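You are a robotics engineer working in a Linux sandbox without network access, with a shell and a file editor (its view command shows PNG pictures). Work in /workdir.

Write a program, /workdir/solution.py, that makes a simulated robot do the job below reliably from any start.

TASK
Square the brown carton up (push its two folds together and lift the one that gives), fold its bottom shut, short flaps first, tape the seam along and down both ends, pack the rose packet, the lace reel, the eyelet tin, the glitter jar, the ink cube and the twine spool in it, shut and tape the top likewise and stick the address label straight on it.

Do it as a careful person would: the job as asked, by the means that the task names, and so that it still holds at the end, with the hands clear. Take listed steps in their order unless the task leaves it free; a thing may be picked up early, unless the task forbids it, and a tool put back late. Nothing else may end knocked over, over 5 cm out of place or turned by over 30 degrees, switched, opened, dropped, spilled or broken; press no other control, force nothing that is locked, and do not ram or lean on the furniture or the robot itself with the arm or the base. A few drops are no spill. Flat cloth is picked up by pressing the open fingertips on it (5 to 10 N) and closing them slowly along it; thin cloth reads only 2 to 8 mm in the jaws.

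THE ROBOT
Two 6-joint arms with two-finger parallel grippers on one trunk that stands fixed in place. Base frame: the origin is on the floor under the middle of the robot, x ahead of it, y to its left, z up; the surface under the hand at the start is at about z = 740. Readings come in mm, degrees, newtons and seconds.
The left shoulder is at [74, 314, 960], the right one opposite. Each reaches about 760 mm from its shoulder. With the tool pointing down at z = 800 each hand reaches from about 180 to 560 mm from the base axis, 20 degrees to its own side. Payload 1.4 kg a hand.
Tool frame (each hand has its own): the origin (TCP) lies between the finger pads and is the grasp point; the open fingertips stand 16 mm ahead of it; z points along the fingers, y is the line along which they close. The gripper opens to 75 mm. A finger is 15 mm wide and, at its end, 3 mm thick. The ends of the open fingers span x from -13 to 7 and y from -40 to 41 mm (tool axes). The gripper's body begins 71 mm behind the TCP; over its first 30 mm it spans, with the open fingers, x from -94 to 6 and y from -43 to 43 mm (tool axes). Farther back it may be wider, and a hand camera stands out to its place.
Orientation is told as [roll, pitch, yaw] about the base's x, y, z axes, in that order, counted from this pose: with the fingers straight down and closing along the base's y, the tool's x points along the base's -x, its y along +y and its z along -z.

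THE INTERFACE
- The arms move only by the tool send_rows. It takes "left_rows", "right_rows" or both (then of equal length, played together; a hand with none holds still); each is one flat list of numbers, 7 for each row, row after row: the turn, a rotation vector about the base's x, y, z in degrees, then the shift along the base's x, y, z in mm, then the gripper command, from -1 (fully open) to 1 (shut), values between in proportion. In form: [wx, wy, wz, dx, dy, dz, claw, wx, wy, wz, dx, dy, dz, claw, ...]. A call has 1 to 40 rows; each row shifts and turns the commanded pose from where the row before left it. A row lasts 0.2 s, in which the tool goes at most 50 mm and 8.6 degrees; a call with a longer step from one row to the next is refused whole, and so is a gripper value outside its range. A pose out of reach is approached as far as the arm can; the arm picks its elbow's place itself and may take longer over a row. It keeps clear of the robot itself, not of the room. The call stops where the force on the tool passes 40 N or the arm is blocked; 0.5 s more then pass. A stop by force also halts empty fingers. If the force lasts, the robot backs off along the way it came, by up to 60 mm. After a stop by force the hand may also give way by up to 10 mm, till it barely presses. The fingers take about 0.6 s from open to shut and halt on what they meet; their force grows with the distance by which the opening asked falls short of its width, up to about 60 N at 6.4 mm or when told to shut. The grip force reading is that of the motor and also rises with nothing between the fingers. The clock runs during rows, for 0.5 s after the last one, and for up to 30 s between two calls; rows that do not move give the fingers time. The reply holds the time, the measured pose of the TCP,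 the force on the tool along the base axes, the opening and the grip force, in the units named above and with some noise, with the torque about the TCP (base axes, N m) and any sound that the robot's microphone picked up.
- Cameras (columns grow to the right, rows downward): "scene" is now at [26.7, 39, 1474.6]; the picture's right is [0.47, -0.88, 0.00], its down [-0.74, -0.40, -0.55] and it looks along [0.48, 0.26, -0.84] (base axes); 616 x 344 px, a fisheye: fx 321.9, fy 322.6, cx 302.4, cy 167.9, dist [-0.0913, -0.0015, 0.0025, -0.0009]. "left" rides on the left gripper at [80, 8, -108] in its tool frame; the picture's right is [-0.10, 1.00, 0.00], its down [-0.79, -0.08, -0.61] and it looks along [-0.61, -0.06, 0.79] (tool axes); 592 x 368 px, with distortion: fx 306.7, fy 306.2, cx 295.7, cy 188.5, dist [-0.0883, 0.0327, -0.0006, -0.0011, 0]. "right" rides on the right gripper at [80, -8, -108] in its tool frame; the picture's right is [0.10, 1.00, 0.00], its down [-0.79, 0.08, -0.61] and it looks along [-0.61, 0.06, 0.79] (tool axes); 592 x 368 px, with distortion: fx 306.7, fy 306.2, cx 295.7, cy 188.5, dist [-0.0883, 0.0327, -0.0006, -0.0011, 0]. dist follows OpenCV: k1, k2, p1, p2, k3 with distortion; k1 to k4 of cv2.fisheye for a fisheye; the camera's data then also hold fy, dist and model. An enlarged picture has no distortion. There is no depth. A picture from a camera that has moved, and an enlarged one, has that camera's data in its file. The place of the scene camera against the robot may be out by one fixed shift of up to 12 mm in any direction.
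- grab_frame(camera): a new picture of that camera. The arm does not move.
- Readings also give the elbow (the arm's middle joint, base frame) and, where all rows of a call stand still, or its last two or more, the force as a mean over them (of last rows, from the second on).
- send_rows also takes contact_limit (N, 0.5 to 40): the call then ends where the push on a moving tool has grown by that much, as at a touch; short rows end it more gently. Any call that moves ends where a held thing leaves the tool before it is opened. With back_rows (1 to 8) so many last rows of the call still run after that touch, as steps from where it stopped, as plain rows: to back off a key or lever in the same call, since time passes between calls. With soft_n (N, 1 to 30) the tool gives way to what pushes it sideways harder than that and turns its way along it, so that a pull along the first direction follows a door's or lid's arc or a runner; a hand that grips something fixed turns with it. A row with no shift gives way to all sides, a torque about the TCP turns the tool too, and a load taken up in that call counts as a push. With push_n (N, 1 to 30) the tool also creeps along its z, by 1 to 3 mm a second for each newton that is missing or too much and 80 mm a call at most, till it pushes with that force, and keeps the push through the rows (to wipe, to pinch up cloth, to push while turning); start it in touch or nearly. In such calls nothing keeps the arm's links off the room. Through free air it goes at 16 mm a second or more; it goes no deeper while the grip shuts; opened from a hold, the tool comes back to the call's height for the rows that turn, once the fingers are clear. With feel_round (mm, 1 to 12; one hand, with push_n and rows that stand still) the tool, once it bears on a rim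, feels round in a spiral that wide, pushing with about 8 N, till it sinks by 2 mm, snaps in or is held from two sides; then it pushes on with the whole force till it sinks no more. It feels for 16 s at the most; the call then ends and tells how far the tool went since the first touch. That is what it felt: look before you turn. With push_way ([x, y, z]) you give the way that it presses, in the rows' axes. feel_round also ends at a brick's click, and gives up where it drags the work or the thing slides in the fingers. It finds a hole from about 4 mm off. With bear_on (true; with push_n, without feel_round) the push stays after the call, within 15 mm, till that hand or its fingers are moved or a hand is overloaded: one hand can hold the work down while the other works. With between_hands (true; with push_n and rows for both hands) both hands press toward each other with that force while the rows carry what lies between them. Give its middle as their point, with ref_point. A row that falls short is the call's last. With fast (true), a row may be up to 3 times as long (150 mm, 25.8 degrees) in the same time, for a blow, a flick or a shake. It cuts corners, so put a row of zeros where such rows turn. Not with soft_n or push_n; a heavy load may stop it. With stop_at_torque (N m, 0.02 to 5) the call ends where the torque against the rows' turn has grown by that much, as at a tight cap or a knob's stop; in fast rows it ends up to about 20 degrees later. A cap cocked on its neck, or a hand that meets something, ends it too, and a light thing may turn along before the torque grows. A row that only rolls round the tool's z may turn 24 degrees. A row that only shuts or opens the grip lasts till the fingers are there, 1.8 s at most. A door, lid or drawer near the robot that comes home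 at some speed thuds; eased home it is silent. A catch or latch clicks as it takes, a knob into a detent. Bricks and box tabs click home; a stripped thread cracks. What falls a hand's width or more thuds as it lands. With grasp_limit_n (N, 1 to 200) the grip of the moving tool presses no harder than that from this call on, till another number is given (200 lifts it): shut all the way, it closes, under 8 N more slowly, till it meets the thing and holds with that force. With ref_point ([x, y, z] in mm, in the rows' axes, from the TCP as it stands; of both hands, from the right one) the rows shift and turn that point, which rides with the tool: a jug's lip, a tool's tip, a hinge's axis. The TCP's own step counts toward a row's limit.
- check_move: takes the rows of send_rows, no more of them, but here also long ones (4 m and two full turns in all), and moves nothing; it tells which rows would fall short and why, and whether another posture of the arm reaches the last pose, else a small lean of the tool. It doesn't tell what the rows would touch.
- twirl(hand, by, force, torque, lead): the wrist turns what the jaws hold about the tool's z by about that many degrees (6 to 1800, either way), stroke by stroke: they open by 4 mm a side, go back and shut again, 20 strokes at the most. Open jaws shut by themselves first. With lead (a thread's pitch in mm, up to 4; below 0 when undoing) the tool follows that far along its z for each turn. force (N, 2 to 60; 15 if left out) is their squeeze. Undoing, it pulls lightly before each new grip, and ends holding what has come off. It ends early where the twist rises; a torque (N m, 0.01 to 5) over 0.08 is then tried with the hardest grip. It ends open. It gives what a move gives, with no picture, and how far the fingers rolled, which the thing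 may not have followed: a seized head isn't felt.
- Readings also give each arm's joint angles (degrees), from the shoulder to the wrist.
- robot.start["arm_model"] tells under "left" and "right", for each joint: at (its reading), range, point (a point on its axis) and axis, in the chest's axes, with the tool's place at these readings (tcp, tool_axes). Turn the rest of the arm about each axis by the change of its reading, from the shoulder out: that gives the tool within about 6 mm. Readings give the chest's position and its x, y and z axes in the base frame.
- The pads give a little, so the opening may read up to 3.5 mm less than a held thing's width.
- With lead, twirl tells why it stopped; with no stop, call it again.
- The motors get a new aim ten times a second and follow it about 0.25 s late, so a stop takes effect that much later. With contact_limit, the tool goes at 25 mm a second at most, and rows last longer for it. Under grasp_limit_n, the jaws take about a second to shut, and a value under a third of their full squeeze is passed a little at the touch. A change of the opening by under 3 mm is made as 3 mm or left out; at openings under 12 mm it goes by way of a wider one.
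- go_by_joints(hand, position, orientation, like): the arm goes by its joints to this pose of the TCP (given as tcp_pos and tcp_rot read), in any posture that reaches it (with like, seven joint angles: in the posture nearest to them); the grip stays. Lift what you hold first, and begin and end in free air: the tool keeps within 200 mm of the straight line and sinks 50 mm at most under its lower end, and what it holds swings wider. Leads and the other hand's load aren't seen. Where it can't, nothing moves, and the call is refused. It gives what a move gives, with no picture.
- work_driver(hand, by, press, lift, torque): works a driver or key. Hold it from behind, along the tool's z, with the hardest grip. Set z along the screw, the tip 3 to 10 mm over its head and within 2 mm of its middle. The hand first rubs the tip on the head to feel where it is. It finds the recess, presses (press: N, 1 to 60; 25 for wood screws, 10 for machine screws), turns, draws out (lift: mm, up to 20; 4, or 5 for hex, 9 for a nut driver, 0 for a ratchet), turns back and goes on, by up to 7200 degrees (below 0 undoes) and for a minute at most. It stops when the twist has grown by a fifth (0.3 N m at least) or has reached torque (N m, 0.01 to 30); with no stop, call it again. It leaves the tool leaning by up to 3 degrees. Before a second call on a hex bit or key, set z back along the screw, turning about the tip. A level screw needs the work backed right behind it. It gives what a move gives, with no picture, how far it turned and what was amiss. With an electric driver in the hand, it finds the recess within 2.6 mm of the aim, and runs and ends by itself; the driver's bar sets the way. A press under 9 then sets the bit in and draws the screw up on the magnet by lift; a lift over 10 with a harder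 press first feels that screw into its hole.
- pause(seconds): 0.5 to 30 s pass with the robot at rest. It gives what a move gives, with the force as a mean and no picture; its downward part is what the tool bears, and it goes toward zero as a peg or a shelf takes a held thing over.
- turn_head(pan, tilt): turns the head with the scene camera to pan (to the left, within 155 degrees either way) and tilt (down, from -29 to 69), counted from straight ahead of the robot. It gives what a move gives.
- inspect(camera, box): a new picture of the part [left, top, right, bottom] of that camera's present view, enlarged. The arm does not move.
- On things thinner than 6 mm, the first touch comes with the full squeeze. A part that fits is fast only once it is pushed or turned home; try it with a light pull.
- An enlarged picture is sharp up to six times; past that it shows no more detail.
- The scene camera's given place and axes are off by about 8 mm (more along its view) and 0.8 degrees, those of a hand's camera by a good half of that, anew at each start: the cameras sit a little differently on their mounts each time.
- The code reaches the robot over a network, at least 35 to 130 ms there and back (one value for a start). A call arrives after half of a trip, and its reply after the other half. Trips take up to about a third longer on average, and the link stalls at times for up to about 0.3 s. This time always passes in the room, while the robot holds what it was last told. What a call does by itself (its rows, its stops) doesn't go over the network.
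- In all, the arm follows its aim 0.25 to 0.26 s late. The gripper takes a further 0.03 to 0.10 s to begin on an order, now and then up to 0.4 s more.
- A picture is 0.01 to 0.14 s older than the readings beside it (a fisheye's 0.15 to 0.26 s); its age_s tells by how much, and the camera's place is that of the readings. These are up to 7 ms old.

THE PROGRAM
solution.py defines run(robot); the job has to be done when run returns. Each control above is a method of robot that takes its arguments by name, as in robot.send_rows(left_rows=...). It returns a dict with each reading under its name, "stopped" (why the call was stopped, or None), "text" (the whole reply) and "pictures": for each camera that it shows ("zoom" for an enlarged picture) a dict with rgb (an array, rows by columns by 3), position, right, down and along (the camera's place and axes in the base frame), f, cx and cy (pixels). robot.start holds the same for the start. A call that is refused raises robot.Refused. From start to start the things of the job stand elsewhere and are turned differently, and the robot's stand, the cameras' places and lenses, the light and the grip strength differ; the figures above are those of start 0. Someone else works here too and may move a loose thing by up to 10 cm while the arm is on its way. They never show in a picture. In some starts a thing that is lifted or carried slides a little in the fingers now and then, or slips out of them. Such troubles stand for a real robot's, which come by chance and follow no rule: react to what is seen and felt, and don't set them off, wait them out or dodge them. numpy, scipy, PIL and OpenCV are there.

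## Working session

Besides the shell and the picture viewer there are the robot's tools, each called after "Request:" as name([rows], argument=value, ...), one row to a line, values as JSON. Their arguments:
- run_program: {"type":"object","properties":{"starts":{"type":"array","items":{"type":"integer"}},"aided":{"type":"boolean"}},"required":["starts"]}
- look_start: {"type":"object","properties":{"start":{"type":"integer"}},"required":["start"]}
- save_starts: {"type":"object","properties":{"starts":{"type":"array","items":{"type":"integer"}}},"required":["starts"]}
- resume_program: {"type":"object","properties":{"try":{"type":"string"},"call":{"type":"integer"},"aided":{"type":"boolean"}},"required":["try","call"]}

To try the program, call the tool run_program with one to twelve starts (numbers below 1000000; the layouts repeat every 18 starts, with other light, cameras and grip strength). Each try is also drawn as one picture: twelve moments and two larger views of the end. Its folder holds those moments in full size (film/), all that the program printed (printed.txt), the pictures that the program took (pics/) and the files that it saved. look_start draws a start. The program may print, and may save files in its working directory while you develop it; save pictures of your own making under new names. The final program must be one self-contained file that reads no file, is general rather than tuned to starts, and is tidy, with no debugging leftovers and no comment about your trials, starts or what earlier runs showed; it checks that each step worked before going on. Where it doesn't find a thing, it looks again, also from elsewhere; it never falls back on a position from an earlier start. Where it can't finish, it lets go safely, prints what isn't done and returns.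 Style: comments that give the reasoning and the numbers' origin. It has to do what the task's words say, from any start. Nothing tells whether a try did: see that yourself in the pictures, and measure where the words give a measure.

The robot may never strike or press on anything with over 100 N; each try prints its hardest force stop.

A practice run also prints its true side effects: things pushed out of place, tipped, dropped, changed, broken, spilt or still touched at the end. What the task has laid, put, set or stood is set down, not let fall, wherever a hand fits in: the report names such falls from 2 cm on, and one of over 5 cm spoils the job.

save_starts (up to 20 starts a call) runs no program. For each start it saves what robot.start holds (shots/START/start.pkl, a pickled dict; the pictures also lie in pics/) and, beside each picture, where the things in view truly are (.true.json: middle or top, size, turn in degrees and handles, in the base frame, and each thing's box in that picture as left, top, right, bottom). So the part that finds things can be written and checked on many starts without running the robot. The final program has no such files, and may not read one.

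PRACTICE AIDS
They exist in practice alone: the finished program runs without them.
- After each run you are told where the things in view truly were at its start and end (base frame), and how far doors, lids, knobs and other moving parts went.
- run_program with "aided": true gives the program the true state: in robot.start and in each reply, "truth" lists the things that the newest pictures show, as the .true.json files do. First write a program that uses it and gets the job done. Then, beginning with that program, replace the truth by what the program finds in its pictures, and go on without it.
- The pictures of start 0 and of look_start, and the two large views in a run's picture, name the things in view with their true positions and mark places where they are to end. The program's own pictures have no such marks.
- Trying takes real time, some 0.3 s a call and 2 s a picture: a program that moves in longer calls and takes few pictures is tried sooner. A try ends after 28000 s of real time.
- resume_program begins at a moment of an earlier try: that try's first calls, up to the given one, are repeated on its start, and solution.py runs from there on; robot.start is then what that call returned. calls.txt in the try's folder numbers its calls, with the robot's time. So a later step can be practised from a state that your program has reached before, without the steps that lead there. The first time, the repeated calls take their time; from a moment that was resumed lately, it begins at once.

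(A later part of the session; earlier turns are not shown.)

```bash
cd /workdir; ls; wc -l src/* dev2/*.py
```

```text
__pycache__
dev
dev2
pics
runs
shots
solution.py
src
start0
  120 src/01_head.py
  183 src/02_arm.py
  186 src/03_rig.py
   78 src/04_view.py
   64 src/05_carton.py
  217 src/06_eyes.py
   15 dev2/lib.py
    9 dev2/off.py
   40 dev2/spy.py
   16 dev2/t1.py
   16 dev2/t2.py
  944 total
```

```bash
cd /workdir; cat src/01_head.py src/02_arm.py
```

```text
"""Erects a flat carton, tapes its bottom, packs six things, tapes its top and labels it.

Units are mm, degrees and newtons, in the robot's base frame.  The program has four layers:
the arms (kinematics and an error model), the rig (moves, with collision checks), the eyes
(models fitted to pictures, which also calibrate arms and cameras) and the job's steps.
"""
import copy

import cv2
import numpy as np
from scipy.ndimage import gaussian_filter1d
from scipy.spatial.transform import Rotation

EX, EY, EZ = np.eye(3)
ZERO = np.zeros(3)
TABLE = 740.0


class Trouble(Exception):
    """A step did not work out; the message says what was seen or felt."""


# ------------------------------------------------------------------------------- geometry

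def vec(*values):
    return np.array(values, float)


def norm(v):
    return np.linalg.norm(v, axis=-1)


def unit(v):
    return v / norm(v)[..., None]


def spin(turn_vector):
    """Rotation matrix (or matrices) for a rotation vector in degrees."""
    return Rotation.from_rotvec(np.radians(turn_vector)).as_matrix()


def turn(axis, degrees):
    return spin(np.multiply.outer(degrees, axis))


def turn_between(start, end):
    """Rotation vector, in degrees, that takes one set of axes to another."""
    return np.degrees(Rotation.from_matrix(end @ start.T).as_rotvec())


def sin(degrees):
    return np.sin(np.radians(degrees))


def cos(degrees):
    return np.cos(np.radians(degrees))


def heading(yaw):
    return vec(cos(yaw), sin(yaw), 0)


def yaw_of(v):
    return float(np.degrees(np.arctan2(v[1], v[0])))


def wrap(degrees, period=360):
    return (degrees + period / 2) % period - period / 2


def at_height(point, z):
    return vec(point[0], point[1], z)


def tool_axes(along, camera_side):
    """Tool axes with the fingers along one direction and the camera toward another."""
    z = unit(along)
    x = unit(camera_side - (camera_side @ z) * z)
    return np.c_[x, np.cross(z, x), z]


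def leaning(toward, lean, camera_side=None):
    """Fingers that point down and, by `lean`, toward a level direction; camera underneath."""
    along = toward * sin(lean) - EZ * cos(lean)
    return tool_axes(along, -toward if camera_side is None else camera_side)


class Place:
    """A frame on the table: u along a thing, v to the left of that, z the height as it is."""

    def __init__(self, centre, yaw):
        self.centre, self.yaw = at_height(centre, 0), float(yaw)
        self.u, self.v = heading(yaw), heading(yaw + 90)
        self.axes = np.c_[self.u, self.v, EZ]

    def __call__(self, u, v, z):
        return self.centre + self.axes @ vec(u, v, z)

    def off(self, other):
        """Distance and turn to another place."""
        return norm(other.centre - self.centre), abs(wrap(other.yaw - self.yaw))


class Block:
    """A box in space: something to keep clear of, or a plate of the carton."""

    def __init__(self, centre, axes, half):
        self.centre, self.axes, self.half = centre, axes, np.asarray(half, float)

    def distance(self, points):
        beyond = np.abs((points - self.centre) @ self.axes) - self.half
        return norm(np.maximum(beyond, 0)) + np.minimum(beyond.max(-1), 0)

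    def entry(self, origin, rays):
        """How far along each ray from `origin` the box begins; infinite for a miss."""
        start = (origin - self.centre) @ self.axes
        slope = 1 / (rays @ self.axes + 1e-12)
        a, b = (-self.half - start) * slope, (self.half - start) * slope
        near, far = np.minimum(a, b).max(-1), np.maximum(a, b).min(-1)
        return np.where((near <= far) & (near > 0), near, np.inf)


# ----------------------------------------------------------------------------------- arms

# The left arm as robot.start["arm_model"] gives it, at the joint angles REFERENCE: a point
# on each joint's axis, then the middle between the fingertips.  The right arm mirrors it.
REFERENCE = vec(0, 0, 90, 0, 90, 0)
JOINT_POINTS = vec((60, 300, 919), (80, 300, 960), (80, 300, 1224), (325, 300, 1284),
                   (399, 300, 1284), (434, 300, 1284), (581.3, 300, 1240))
TOOL_AT_REFERENCE = vec((0, 0, 1), (0, 1, 0), (-1, 0, 0))
LOWEST, HIGHEST = vec(-148, -88, 2, -88, 2, -118), vec(173, 118, 175, 88, 178, 118)
TIP_AHEAD = 16.0                      # of the TCP; all aims here are for the fingertips
FULL_OPEN = 75.0
PARKED = vec(-65, 0, 85, 80, 90, 0)   # swung outward, off the scene camera's view of the work

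# Degrees per N m.  GIVE is how far a joint's reading yields to a load (measured by pressing
# on the table); SAG is the bending beyond the reading, a first guess for the calibration.
GIVE = vec(0.1, 0.1, 0.15, 2.6, 3.8, 5.0)
SAG = vec(0.04, 0.04, 0.14, 0.45, 0.4, 0.4)
LINK_MASSES = (1.47, 0.98, 0.47, 0.4, 0.8)     # kg, upper arm to gripper


class Aim:
    """Where a hand is to rest, and the force and torque that it exerts there."""

    def __init__(self, tip, axes, force=ZERO, torque=ZERO):
        self.tip, self.axes, self.force, self.torque = tip, axes, force, torque

    def pushing(self, force, point=None):
        """The same aim with one more force, exerted at `point` or else at the tips."""
        lever = ZERO if point is None else (point - self.tip) / 1000
        return Aim(self.tip, self.axes, self.force + force, self.torque + np.cross(lever, force))

    def shifted(self, shift):
        return Aim(self.tip + shift, self.axes, self.force, self.torque)

    def back(self, distance):
        return Aim(self.tip - distance * self.axes[:, 2], self.axes)

    def slack(self):
        return Aim(self.tip, self.axes)

    def toward(self, other, share):
        def mix(a, b):
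            return a + share * (b - a)
        axes = spin(share * turn_between(self.axes, other.axes)) @ self.axes
        return Aim(mix(self.tip, other.tip), axes, mix(self.force, other.force),
                   mix(self.torque, other.torque))


def finger_offset(axes, which):
    """From the middle between the open fingertips to the tip on the tool's +y or -y side."""
    return axes @ vec(-3, 39 * which, 0)


def finger_aim(point, axes, which):
    return Aim(point - finger_offset(axes, which), axes)


class Arm:
    """One arm.  True joint angles are the readings plus offsets plus bending under load."""

    def __init__(self, name, side):
        self.name, self.side = name, side
        self.points = JOINT_POINTS * vec(1, side, 1)
        self.pivots = vec((0, 0, -side), EY, EY, EY, (0, 0, side), (-side, 0, 0))
        self.offsets, self.sag = np.zeros(6), SAG.copy()
        self.reading = None           # joint angles as last read
        self.told = None              # TCP and axes as last commanded
        self.aim = None
        self.trim = np.zeros(6)       # added to commands against joint friction
        self.jaws = FULL_OPEN         # opening asked for
        self.width = FULL_OPEN        # opening as read
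        self.cargo = np.zeros((0, 4))  # balls round what it carries: tool x, y, z and radius

    def chain(self, joints):
        """Fingertip, tool axes, joint points and joint axes, for one posture or many."""
        joints = np.asarray(joints) - REFERENCE
        axes = np.broadcast_to(np.eye(3), joints.shape[:-1] + (3, 3))
        point = np.broadcast_to(self.points[0], joints.shape[:-1] + (3,))
        points, pivots = [], []
        for i in range(6):
            points.append(point)
            pivots.append(axes @ self.pivots[i])
            axes = axes @ turn(self.pivots[i], joints[..., i])
            point = point + axes @ (self.points[i + 1] - self.points[i])
        return point, axes @ TOOL_AT_REFERENCE, np.stack(points, -2), np.stack(pivots, -2)

    def solve(self, tip, axes):
        """Joint angles for a pose, and the degrees left to the nearest limit of reach."""
        wrist = tip - axes @ vec(44, 0, 182.3) - at_height(self.points[0], 960)
        swing = yaw_of(wrist)
        along = turn(EZ, -swing) @ axes[:, 2]
        sideways = np.degrees(np.arcsin(np.clip(along[1], -1, 1)))
        dip = (np.degrees(np.arctan2(-along[2], along[0])) + 90) % 360 - 90
        out, up = np.hypot(*wrist[:2]) - 20 - 74 * cos(dip), wrist[2] + 74 * sin(dip)
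        upper, fore = 264.0, np.hypot(245, 60)
        bend = np.arccos(np.clip((out**2 + up**2 - upper**2 - fore**2) / (2 * upper * fore), -1, 1))
        shoulder = np.degrees(np.arctan2(out, up)
                              - np.arctan2(fore * np.sin(bend), upper + fore * np.cos(bend)))
        elbow = np.degrees(bend + np.arctan2(60, 245))
        rest = (turn(EZ, swing) @ turn(EY, dip) @ turn(EZ, sideways)).T @ axes @ TOOL_AT_REFERENCE.T
        roll = np.degrees(np.arctan2(rest[2, 1], rest[1, 1]))
        joints = vec(-self.side * swing, shoulder, elbow, dip - shoulder - elbow + 90,
                     90 + self.side * sideways, -self.side * roll)
        stretch_left = (upper + fore - np.hypot(out, up)) / 2
        return joints, min((joints - LOWEST).min(), (HIGHEST - joints).min(), stretch_left)

    def torques(self, joints, aim=None):
        """Joint torques (N m) from the arm's own weight, and from what the hand exerts."""
        tip, axes, points, pivots = self.chain(joints)
        middles = [(points[i] + points[i + 1]) / 2 for i in (1, 2, 3)]
        middles += [0.3 * points[4] + 0.7 * points[5], tip - axes @ vec(35, 0, 116)]
        weight = np.zeros((6, 3))
        for i, (mass, middle) in enumerate(zip(LINK_MASSES, middles)):
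            weight[:i + 2] += np.cross(middle - points[:i + 2], -9.81 * mass * EZ) / 1000
        exerted = ZERO if aim is None else np.cross(tip - points, aim.force) / 1000 + aim.torque
        return (pivots * weight).sum(1), (pivots * exerted).sum(1)

    def error(self, joints, aim=None):
        """True joint angles less their readings."""
        weight, exerted = self.torques(joints, aim)
        return self.offsets + self.sag * (weight - exerted)

    def command(self, joints, aim):
        """What to ask of the soft joints so that they truly rest at `joints` under a load."""
        return joints - self.error(joints, aim) + GIVE * self.torques(joints, aim)[1] + self.trim

    @property
    def joints(self):
        return self.reading + self.error(self.reading, self.aim)

    @property
    def pose(self):
        return Aim(*self.chain(self.joints)[:2])

    @property
    def lag(self):
        """How far the fingertips stand from their aim."""
        return self.pose.tip - self.aim.tip

    def balls(self, joints, width=None):
        """Centres and radii of balls that cover the arm from the elbow on, with its cargo."""
        tip, axes, points, _ = self.chain(joints)
        half = (self.width if width is None else width) / 2
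        hand = [(80, 8 * self.side, -124, 22), (35, 0, -124, 16), (-44, 0, -122, 38)]
        for s in (-1, 1):
            hand += [(-5, s * (half + 2), -8, 10), (-14, s * (half + 7), -35, 20),
                     (-18, s * (half + 8), -65, 23), (-62, s * (half + 8), -68, 23),
                     (-18, s * 22, -88, 25), (-70, s * 22, -88, 25)]
        hand = np.r_[vec(*hand), self.cargo]
        elbow, wrist = points[..., 2:3, :], points[..., 3:4, :]
        forearm = elbow + vec(0, 0.35, 0.7)[:, None] * (wrist - elbow)
        in_hand = tip[..., None, :] + hand[:, :3] @ np.swapaxes(axes, -1, -2)
        return (np.concatenate([forearm, points[..., 3:, :], in_hand], -2),
                np.r_[52, 48, 46, 42, 32, 38, hand[:, 3]])

    def body_gap(self, joints):
        """Room to the robot's own base plate, mast and shoulder, as check_move reckons it."""
        tip, axes, points, _ = self.chain(joints)
        hand = vec((-44, 0, -126), (80, 8 * self.side, -124), (-90, 0, -76), (0, 0, 0),
                   (-44, 43, -86), (-44, -43, -86))
        centres = np.concatenate([points[..., 2:4, :].mean(-2, keepdims=True), points[..., 3:, :],
                                  tip[..., None, :] + hand @ np.swapaxes(axes, -1, -2)], -2)
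        x, y, z = np.moveaxis(centres, -1, 0)
        plate = (np.hypot(np.maximum(x - 174, 0), np.maximum(z - 853, 0))
                 + np.minimum(np.maximum(x - 174, z - 853), 0))
        mast = np.hypot(x + 35, y) - 32
        shoulder = np.hypot(np.hypot(x - 60, y - 300 * self.side), np.maximum(z - 980, 0)) - 66
        radii = vec(49, 33, 19, 37, 35, 16, 13, 18, 28, 28)
        return (np.minimum(np.minimum(plate, mast), shoulder) - radii).min(-1)

    def room(self, *aims):
        """The least that any of the aims leaves to a joint's limit (degrees) or the body (mm)."""
        least = np.inf
        for aim in aims:
            joints, margin = self.solve(aim.tip, aim.axes)
            if margin > 0:
                asked = self.command(joints, aim) - self.trim
                margin = min(margin, (asked - LOWEST).min(), (HIGHEST - asked).min(),
                             self.body_gap(asked) - 5)
            least = min(least, margin)
        return least
```

```bash
cd /workdir; cat src/03_rig.py src/04_view.py src/05_carton.py
```

```text
# ---------------------------------------------------------------------------------- moves

ROW_SHIFT, ROW_TURN = 45.0, 8.0       # just inside what one row of send_rows may do
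CLUTTER = TABLE + 70                  # nothing that lies on the table is taller than this


def read_pose(reply, arm):
    turned = Rotation.from_euler("xyz", reply[arm.name + "_tcp_rot"], degrees=True)
    return vec(*reply[arm.name + "_tcp_pos"]), turned.as_matrix() * vec(-1, 1, -1)


class Rig:
    """Moves the two arms to aims in the true frame, and keeps track of what they were told."""

    def __init__(self, robot):
        self.robot = robot
        self.left, self.right = self.arms = Arm("left", 1), Arm("right", -1)
        self.obstacles = {}           # name: list of Blocks that travel keeps clear of
        self.sounds = []
        self.read(robot.start)
        for arm in self.arms:
            self.forget_aim(arm)

    def read(self, reply):
        """Takes in a reply.  Joint angles come from the TCP's pose, which is read more finely."""
        for arm in self.arms:
            point, axes = read_pose(reply, arm)
            arm.reading = arm.solve(point + TIP_AHEAD * axes[:, 2], axes)[0]
            arm.width = reply[arm.name + "_gripper_width"]
        self.sounds += [line for line in reply.get("text", "").splitlines() if "heard" in line]
        self.reply = reply
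        return reply

    def forget_aim(self, arm):
        """After a stop the robot goes on from where the hand is, and so must we."""
        arm.told = read_pose(self.reply, arm)
        arm.aim, arm.trim = None, np.zeros(6)
        arm.aim = arm.pose

    def heard(self, word):
        return sum(line.count(word) for line in self.sounds)

    def send(self, commands, **options):
        """Plays joint commands, one a row, for one arm or both; False if the robot stopped."""
        poses = {}
        for arm, joints in commands.items():
            tips, axes = arm.chain(np.array(joints))[:2]
            poses[arm] = [arm.told] + list(zip(tips - TIP_AHEAD * axes[..., 2], axes))
        rows = {arm: [] for arm in commands}
        for i in range(len(joints)):
            steps = {arm: np.r_[turn_between(p[i][1], p[i + 1][1]), p[i + 1][0] - p[i][0]]
                     for arm, p in poses.items()}
            parts = 1 + int(max(max(norm(s[:3]) / ROW_TURN, norm(s[3:]) / ROW_SHIFT)
                                for s in steps.values()))
            for arm, step in steps.items():
                rows[arm] += [np.r_[step / parts, 1 - 2 * arm.jaws / FULL_OPEN]] * parts
        for first in range(0, len(rows[arm]), 40):
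            lists = {arm.name + "_rows": np.round(r[first:first + 40], 4).ravel().tolist()
                     for arm, r in rows.items()}
            reply = self.read(self.robot.send_rows(**lists, **options))
            if reply["stopped"] or "out of reach" in reply["text"]:
                for arm in commands:
                    self.forget_aim(arm)
                return False
        for arm in commands:
            arm.told = poses[arm][-1]
        return True

    def follow(self, paths, step=10, rest=0, may_stop=False, **options):
        """Takes hands in straight lines through lists of aims, in time with each other."""
        commands = {arm: [] for arm in paths}
        for i in range(max(map(len, paths.values()))):
            legs = {arm: (([arm.aim] + path)[min(i, len(path))], path[min(i, len(path) - 1)])
                    for arm, path in paths.items()}
            count = 1 + int(max(max(norm(b.tip - a.tip), 3 * norm(turn_between(a.axes, b.axes)),
                                    2 * norm(b.force - a.force)) for a, b in legs.values()) / step)
            for arm, (start, end) in legs.items():
                for k in range(1, count + 1):
                    aim = start.toward(end, k / count)
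                    joints, margin = arm.solve(aim.tip, aim.axes)
                    if margin < -1:
                        raise Trouble(f"the {arm.name} hand cannot reach {aim.tip.round()}")
                    commands[arm].append(np.clip(arm.command(joints, aim), LOWEST + 0.5, HIGHEST - 0.5))
        for arm, path in paths.items():
            arm.aim = path[-1]
            commands[arm] += commands[arm][-1:] * rest
        arrived = self.send(commands, **options)
        if not arrived and not may_stop:
            raise Trouble(f"a move was cut short ({self.reply['stopped'] or 'out of reach'})")
        return arrived

    def move(self, arm, *aims, **options):
        return self.follow({arm: list(aims)}, **options)

    def shift(self, arm, shift, **options):
        return self.move(arm, arm.aim.shifted(shift), **options)

    def settle(self, *arms, within=0.7):
        """Joint friction leaves a free hand a few mm off its aim: nudge the joints until not."""
        for _ in range(4):
            off = [arm for arm in arms if norm(arm.lag) > within]
            if not off:
                return
            for arm in off:
                missing = arm.solve(arm.aim.tip, arm.aim.axes)[0] - arm.joints
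                arm.trim = np.clip(arm.trim + 0.8 * missing, -3, 3)
            self.follow({arm: [arm.aim] for arm in off})

    def grip(self, arm, opening, force=200):
        """Sets the jaws and waits for them; returns the opening as read."""
        arm.jaws = opening
        self.move(arm, arm.aim, rest=5, grasp_limit_n=force)
        return arm.width

    def wait(self, seconds):
        self.read(self.robot.pause(seconds=seconds))

    def gap(self, arm, joints, width=None, floor=CLUTTER, ignore=()):
        """Room between an arm, in one posture or many, and everything that it must not touch."""
        centres, radii = arm.balls(joints, width)
        other = self.right if arm is self.left else self.left
        others, other_radii = other.balls(other.joints)
        room = (norm(centres[..., None, :] - others) - other_radii).min(-1)
        room = np.minimum(room, centres[..., 2] - floor)
        for name, blocks in self.obstacles.items():
            for block in blocks if name not in ignore else ():
                room = np.minimum(room, block.distance(centres))
        return np.minimum((room - radii).min(-1), arm.body_gap(joints))

    def route(self, arm, start, end, width):
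        """The shortest of some paths in joint space, direct or by way of one or two postures."""
        def passable(a, b):
            # An end of the path may lie close to the work; the margin grows away from it.
            postures = np.linspace(a, b, 3 + int(norm((b - a) * weights) / 3))
            allowed = [room + norm((postures - e) * weights) / 3 - 1 for e, room in ends]
            return (self.gap(arm, postures, width) > np.minimum(np.minimum(*allowed), 12)).all()

        weights = vec(1, 1, 1, 0.5, 0.5, 0.3)
        ends = [(e, self.gap(arm, e, width)) for e in (start, end)]
        if passable(start, end):
            return [start, end]
        random = np.random.default_rng(0)
        ways = start + random.random((900, 1)) * (end - start)
        ways += random.normal(size=(900, 6)) * random.uniform(3, 40, (900, 1))
        ways = np.clip(ways, LOWEST + 8, HIGHEST - 8)
        ways = ways[self.gap(arm, ways, width) > 15]
        detour = norm((ways - start) * weights) + norm((ways - end) * weights)
        outs, ins = [], []
        for way in ways[np.argsort(detour)][:200]:
            leaves, arrives = passable(start, way), passable(way, end)
            if leaves and arrives:
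                return [start, way, end]
            outs += [way] * int(leaves)
            ins += [way] * int(arrives)
        for a in outs[:15]:
            for b in ins[:15]:
                if passable(a, b):
                    return [start, a, b, end]
        raise Trouble(f"the {arm.name} arm finds no free way")

    def travel(self, arm, aim, opening=None):
        """Swings an arm through free air to an aim, setting the jaws on the way."""
        end, margin = arm.solve(aim.tip, aim.axes)
        if margin < 0:
            raise Trouble(f"the {arm.name} hand cannot reach {aim.tip.round()}")
        start, before = arm.joints, arm.aim
        corners = self.route(arm, start, end, max(arm.width, opening or 0))
        postures = []
        for a, b in zip(corners, corners[1:]):
            tips, axes = arm.chain(np.linspace(a, b, 9))[:2]
            swing = max(norm(turn_between(axes[i], axes[i + 1])) for i in range(8))
            count = 1 + int(8 * max(norm(np.diff(tips, axis=0)).max() / 38, swing / 7))
            postures += list(np.linspace(a, b, count + 1)[1:])
        arm.jaws = arm.jaws if opening is None else opening
        arm.aim, arm.trim = aim, np.zeros(6)
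        commands = [np.clip(arm.command(joints, before.toward(aim, (i + 1) / len(postures))),
                            LOWEST + 0.5, HIGHEST - 0.5) for i, joints in enumerate(postures)]
        if not self.send({arm: commands}):
            raise Trouble(f"the {arm.name} arm was stopped on its way")

    def park(self, *arms):
        for arm in arms or self.arms:
            if np.abs(arm.joints - PARKED).max() > 5:
                self.travel(arm, Aim(*arm.chain(PARKED)[:2]))


# ------------------------------------------------------------------------------- pictures

def sample(image, pixels):
    flat = np.clip(pixels.reshape(-1, 2), -9999, 9999).astype(np.float32)
    padded = np.resize(flat, (1 + len(flat) // 1000, 1000, 2))       # remap wants a small grid
    values = cv2.remap(image, padded, None, cv2.INTER_LINEAR, borderMode=cv2.BORDER_REPLICATE)
    return values.reshape(-1, *image.shape[2:])[:len(flat)].reshape(pixels.shape[:-1] + image.shape[2:])


def tint(rgb):
    """Colour free of brightness: the logarithms of red to green and of green to blue."""
    logs = np.log(rgb.astype(np.float32) + 4)
    return logs[..., :2] - logs[..., 1:]


def fit(residuals, values, spreads, scale, start=None, rounds=3):
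    """Robust Gauss-Newton.  Values are drawn to `start` (or zero) as their spreads allow."""
    start = np.zeros(len(values)) if start is None else start
    for _ in range(rounds):
        r = residuals(values)
        slopes = np.array([(residuals(values + 1e-3 * nudge) - r) / 1e-3
                           for nudge in np.diag(spreads)]).T
        weights = 1 / (1 + (r / scale)**2)**2 / scale**2
        values = values - spreads * np.linalg.solve(
            slopes.T @ (slopes * weights[:, None]) + np.eye(len(values)),
            slopes.T @ (weights * r) + (values - start) / spreads)
    return values


class View:
    """A picture with its camera's lens and pose (axes: right, down, along)."""

    def __init__(self, picture):
        self.rgb = np.asarray(picture["rgb"])
        self.position = vec(*picture["position"])
        u, _, v = np.linalg.svd(np.c_[picture["right"], picture["down"], picture["along"]])
        self.axes = u @ v
        self.focal = vec(picture["f"], picture.get("fy", picture["f"]))
        self.middle = vec(picture["cx"], picture["cy"])
        self.fisheye = picture.get("model") == "fisheye"
        self.bends = np.array(picture.get("dist", [0] * 5), float)
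        self.size = vec(*self.rgb.shape[1::-1])

    def moved(self, rotation, shift):
        """The same picture after the camera's pose has been put through a rigid motion."""
        view = copy.copy(self)
        view.position, view.axes = rotation @ self.position + shift, rotation @ self.axes
        return view

    def pixels(self, points):
        local = (points - self.position) @ self.axes
        depth = np.maximum(local[..., 2], 0.4 * norm(local))   # keeps far-out points off the picture
        x, y, k = local[..., 0] / depth, local[..., 1] / depth, self.bends
        r2 = x * x + y * y
        if self.fisheye:
            t = np.arctan(np.sqrt(r2))
            gain = t * np.polyval([k[3], k[2], k[1], k[0], 1], t * t) / (np.sqrt(r2) + 1e-12)
            x, y = x * gain, y * gain
        else:
            gain = np.polyval([k[4], k[1], k[0], 1], r2)
            x, y = (x * gain + 2 * k[2] * x * y + k[3] * (r2 + 2 * x * x),
                    y * gain + 2 * k[3] * x * y + k[2] * (r2 + 2 * y * y))
        return np.stack([x, y], -1) * self.focal + self.middle

    def rays(self, pixels):
        points = ((np.asarray(pixels, float) - self.middle) / self.focal).reshape(-1, 1, 2)
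        if self.fisheye:
            points = cv2.fisheye.undistortPoints(points, np.eye(3), self.bends)
        elif self.bends.any():
            points = cv2.undistortPointsIter(points, np.eye(3), self.bends, None, None, (3, 20, 1e-7))
        return unit(np.c_[points.reshape(-1, 2), np.ones(len(points))] @ self.axes.T)

    def shows(self, points, border=5):
        pixels = self.pixels(points)
        ahead = unit(points - self.position) @ self.axes[:, 2] > 0.45
        return ahead & ((pixels > border) & (pixels < self.size - 1 - border)).all(-1)


# ----------------------------------------------------------------------------- the carton

# Measured in pictures: inner length and width, the board, the walls' heights and the flaps.
LENGTH, WIDTH, BOARD = 240.0, 170.0, 3.5
LONG_WALL, SHORT_WALL, FLAP = 101.0, 94.0, 86.5
FLAP_SLIT = 3.0                       # each flap ends this far short of the corners


class Carton:
    """The carton as twelve plates.

    Lying, its place is the middle of the wall that it lies on, with u from the left fold to
    the right one and the bottom flaps at -v.  Standing, its place is its middle, u along it.
    `corner` is the angle between the walls at the left fold, `short` and `long` are how far
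    the upper flaps are folded in; the lower ones are open or shut.
    """

    def __init__(self, place, lying=False, corner=90.0, shut_below=False, short=(0, 0), long=(0, 0)):
        self.place, self.lying, self.corner, self.shut_below = place, lying, corner, shut_below
        self.short, self.long = tuple(short), tuple(long)

    def but(self, **changes):
        other = copy.copy(self)
        vars(other).update(changes)
        return other

    @property
    def middle(self):
        """Height of the middle of the standing carton's walls."""
        return TABLE + LONG_WALL / 2 + (BOARD / 2 if self.shut_below else FLAP)

    @property
    def rim(self):
        """Height of the hinges of the upper long flaps."""
        return self.middle + LONG_WALL / 2

    @property
    def top(self):
        return self.rim + BOARD / 2

    def plates(self):
        u, v = self.place.u, self.place.v
        if self.lying:
            tube, side = -v, u * cos(self.corner) + EZ * sin(self.corner)
            first = self.place(-LENGTH / 2, 0, TABLE + BOARD)
        else:
            tube, side = EZ, u * cos(self.corner) + v * sin(self.corner)
            first = self.place(0, 0, self.middle) - u * LENGTH / 2 - side * WIDTH / 2
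        corners = first + np.cumsum([ZERO, u * LENGTH, side * WIDTH, -u * LENGTH], 0)
        plates = []
        for i, folded in enumerate((self.long[0], self.short[1], self.long[1], self.short[0])):
            edge = corners[(i + 1) % 4] - corners[i]
            along, height = unit(edge), (LONG_WALL, SHORT_WALL)[i % 2]
            outward = np.cross(along, tube)
            centre = corners[i] + edge / 2 + outward * BOARD / 2
            plates.append(Block(centre, np.c_[along, tube, outward], (norm(edge) / 2, height / 2, BOARD / 2)))
            for end, angle in ((1, folded), (-1, 90 * self.shut_below)):
                way = end * tube * cos(angle) - outward * sin(angle)
                plates.append(Block(centre + end * tube * height / 2 + way * FLAP / 2,
                                    np.c_[along, way, np.cross(along, way)],
                                    (norm(edge) / 2 - FLAP_SLIT, FLAP / 2, BOARD / 2)))
        return plates
```

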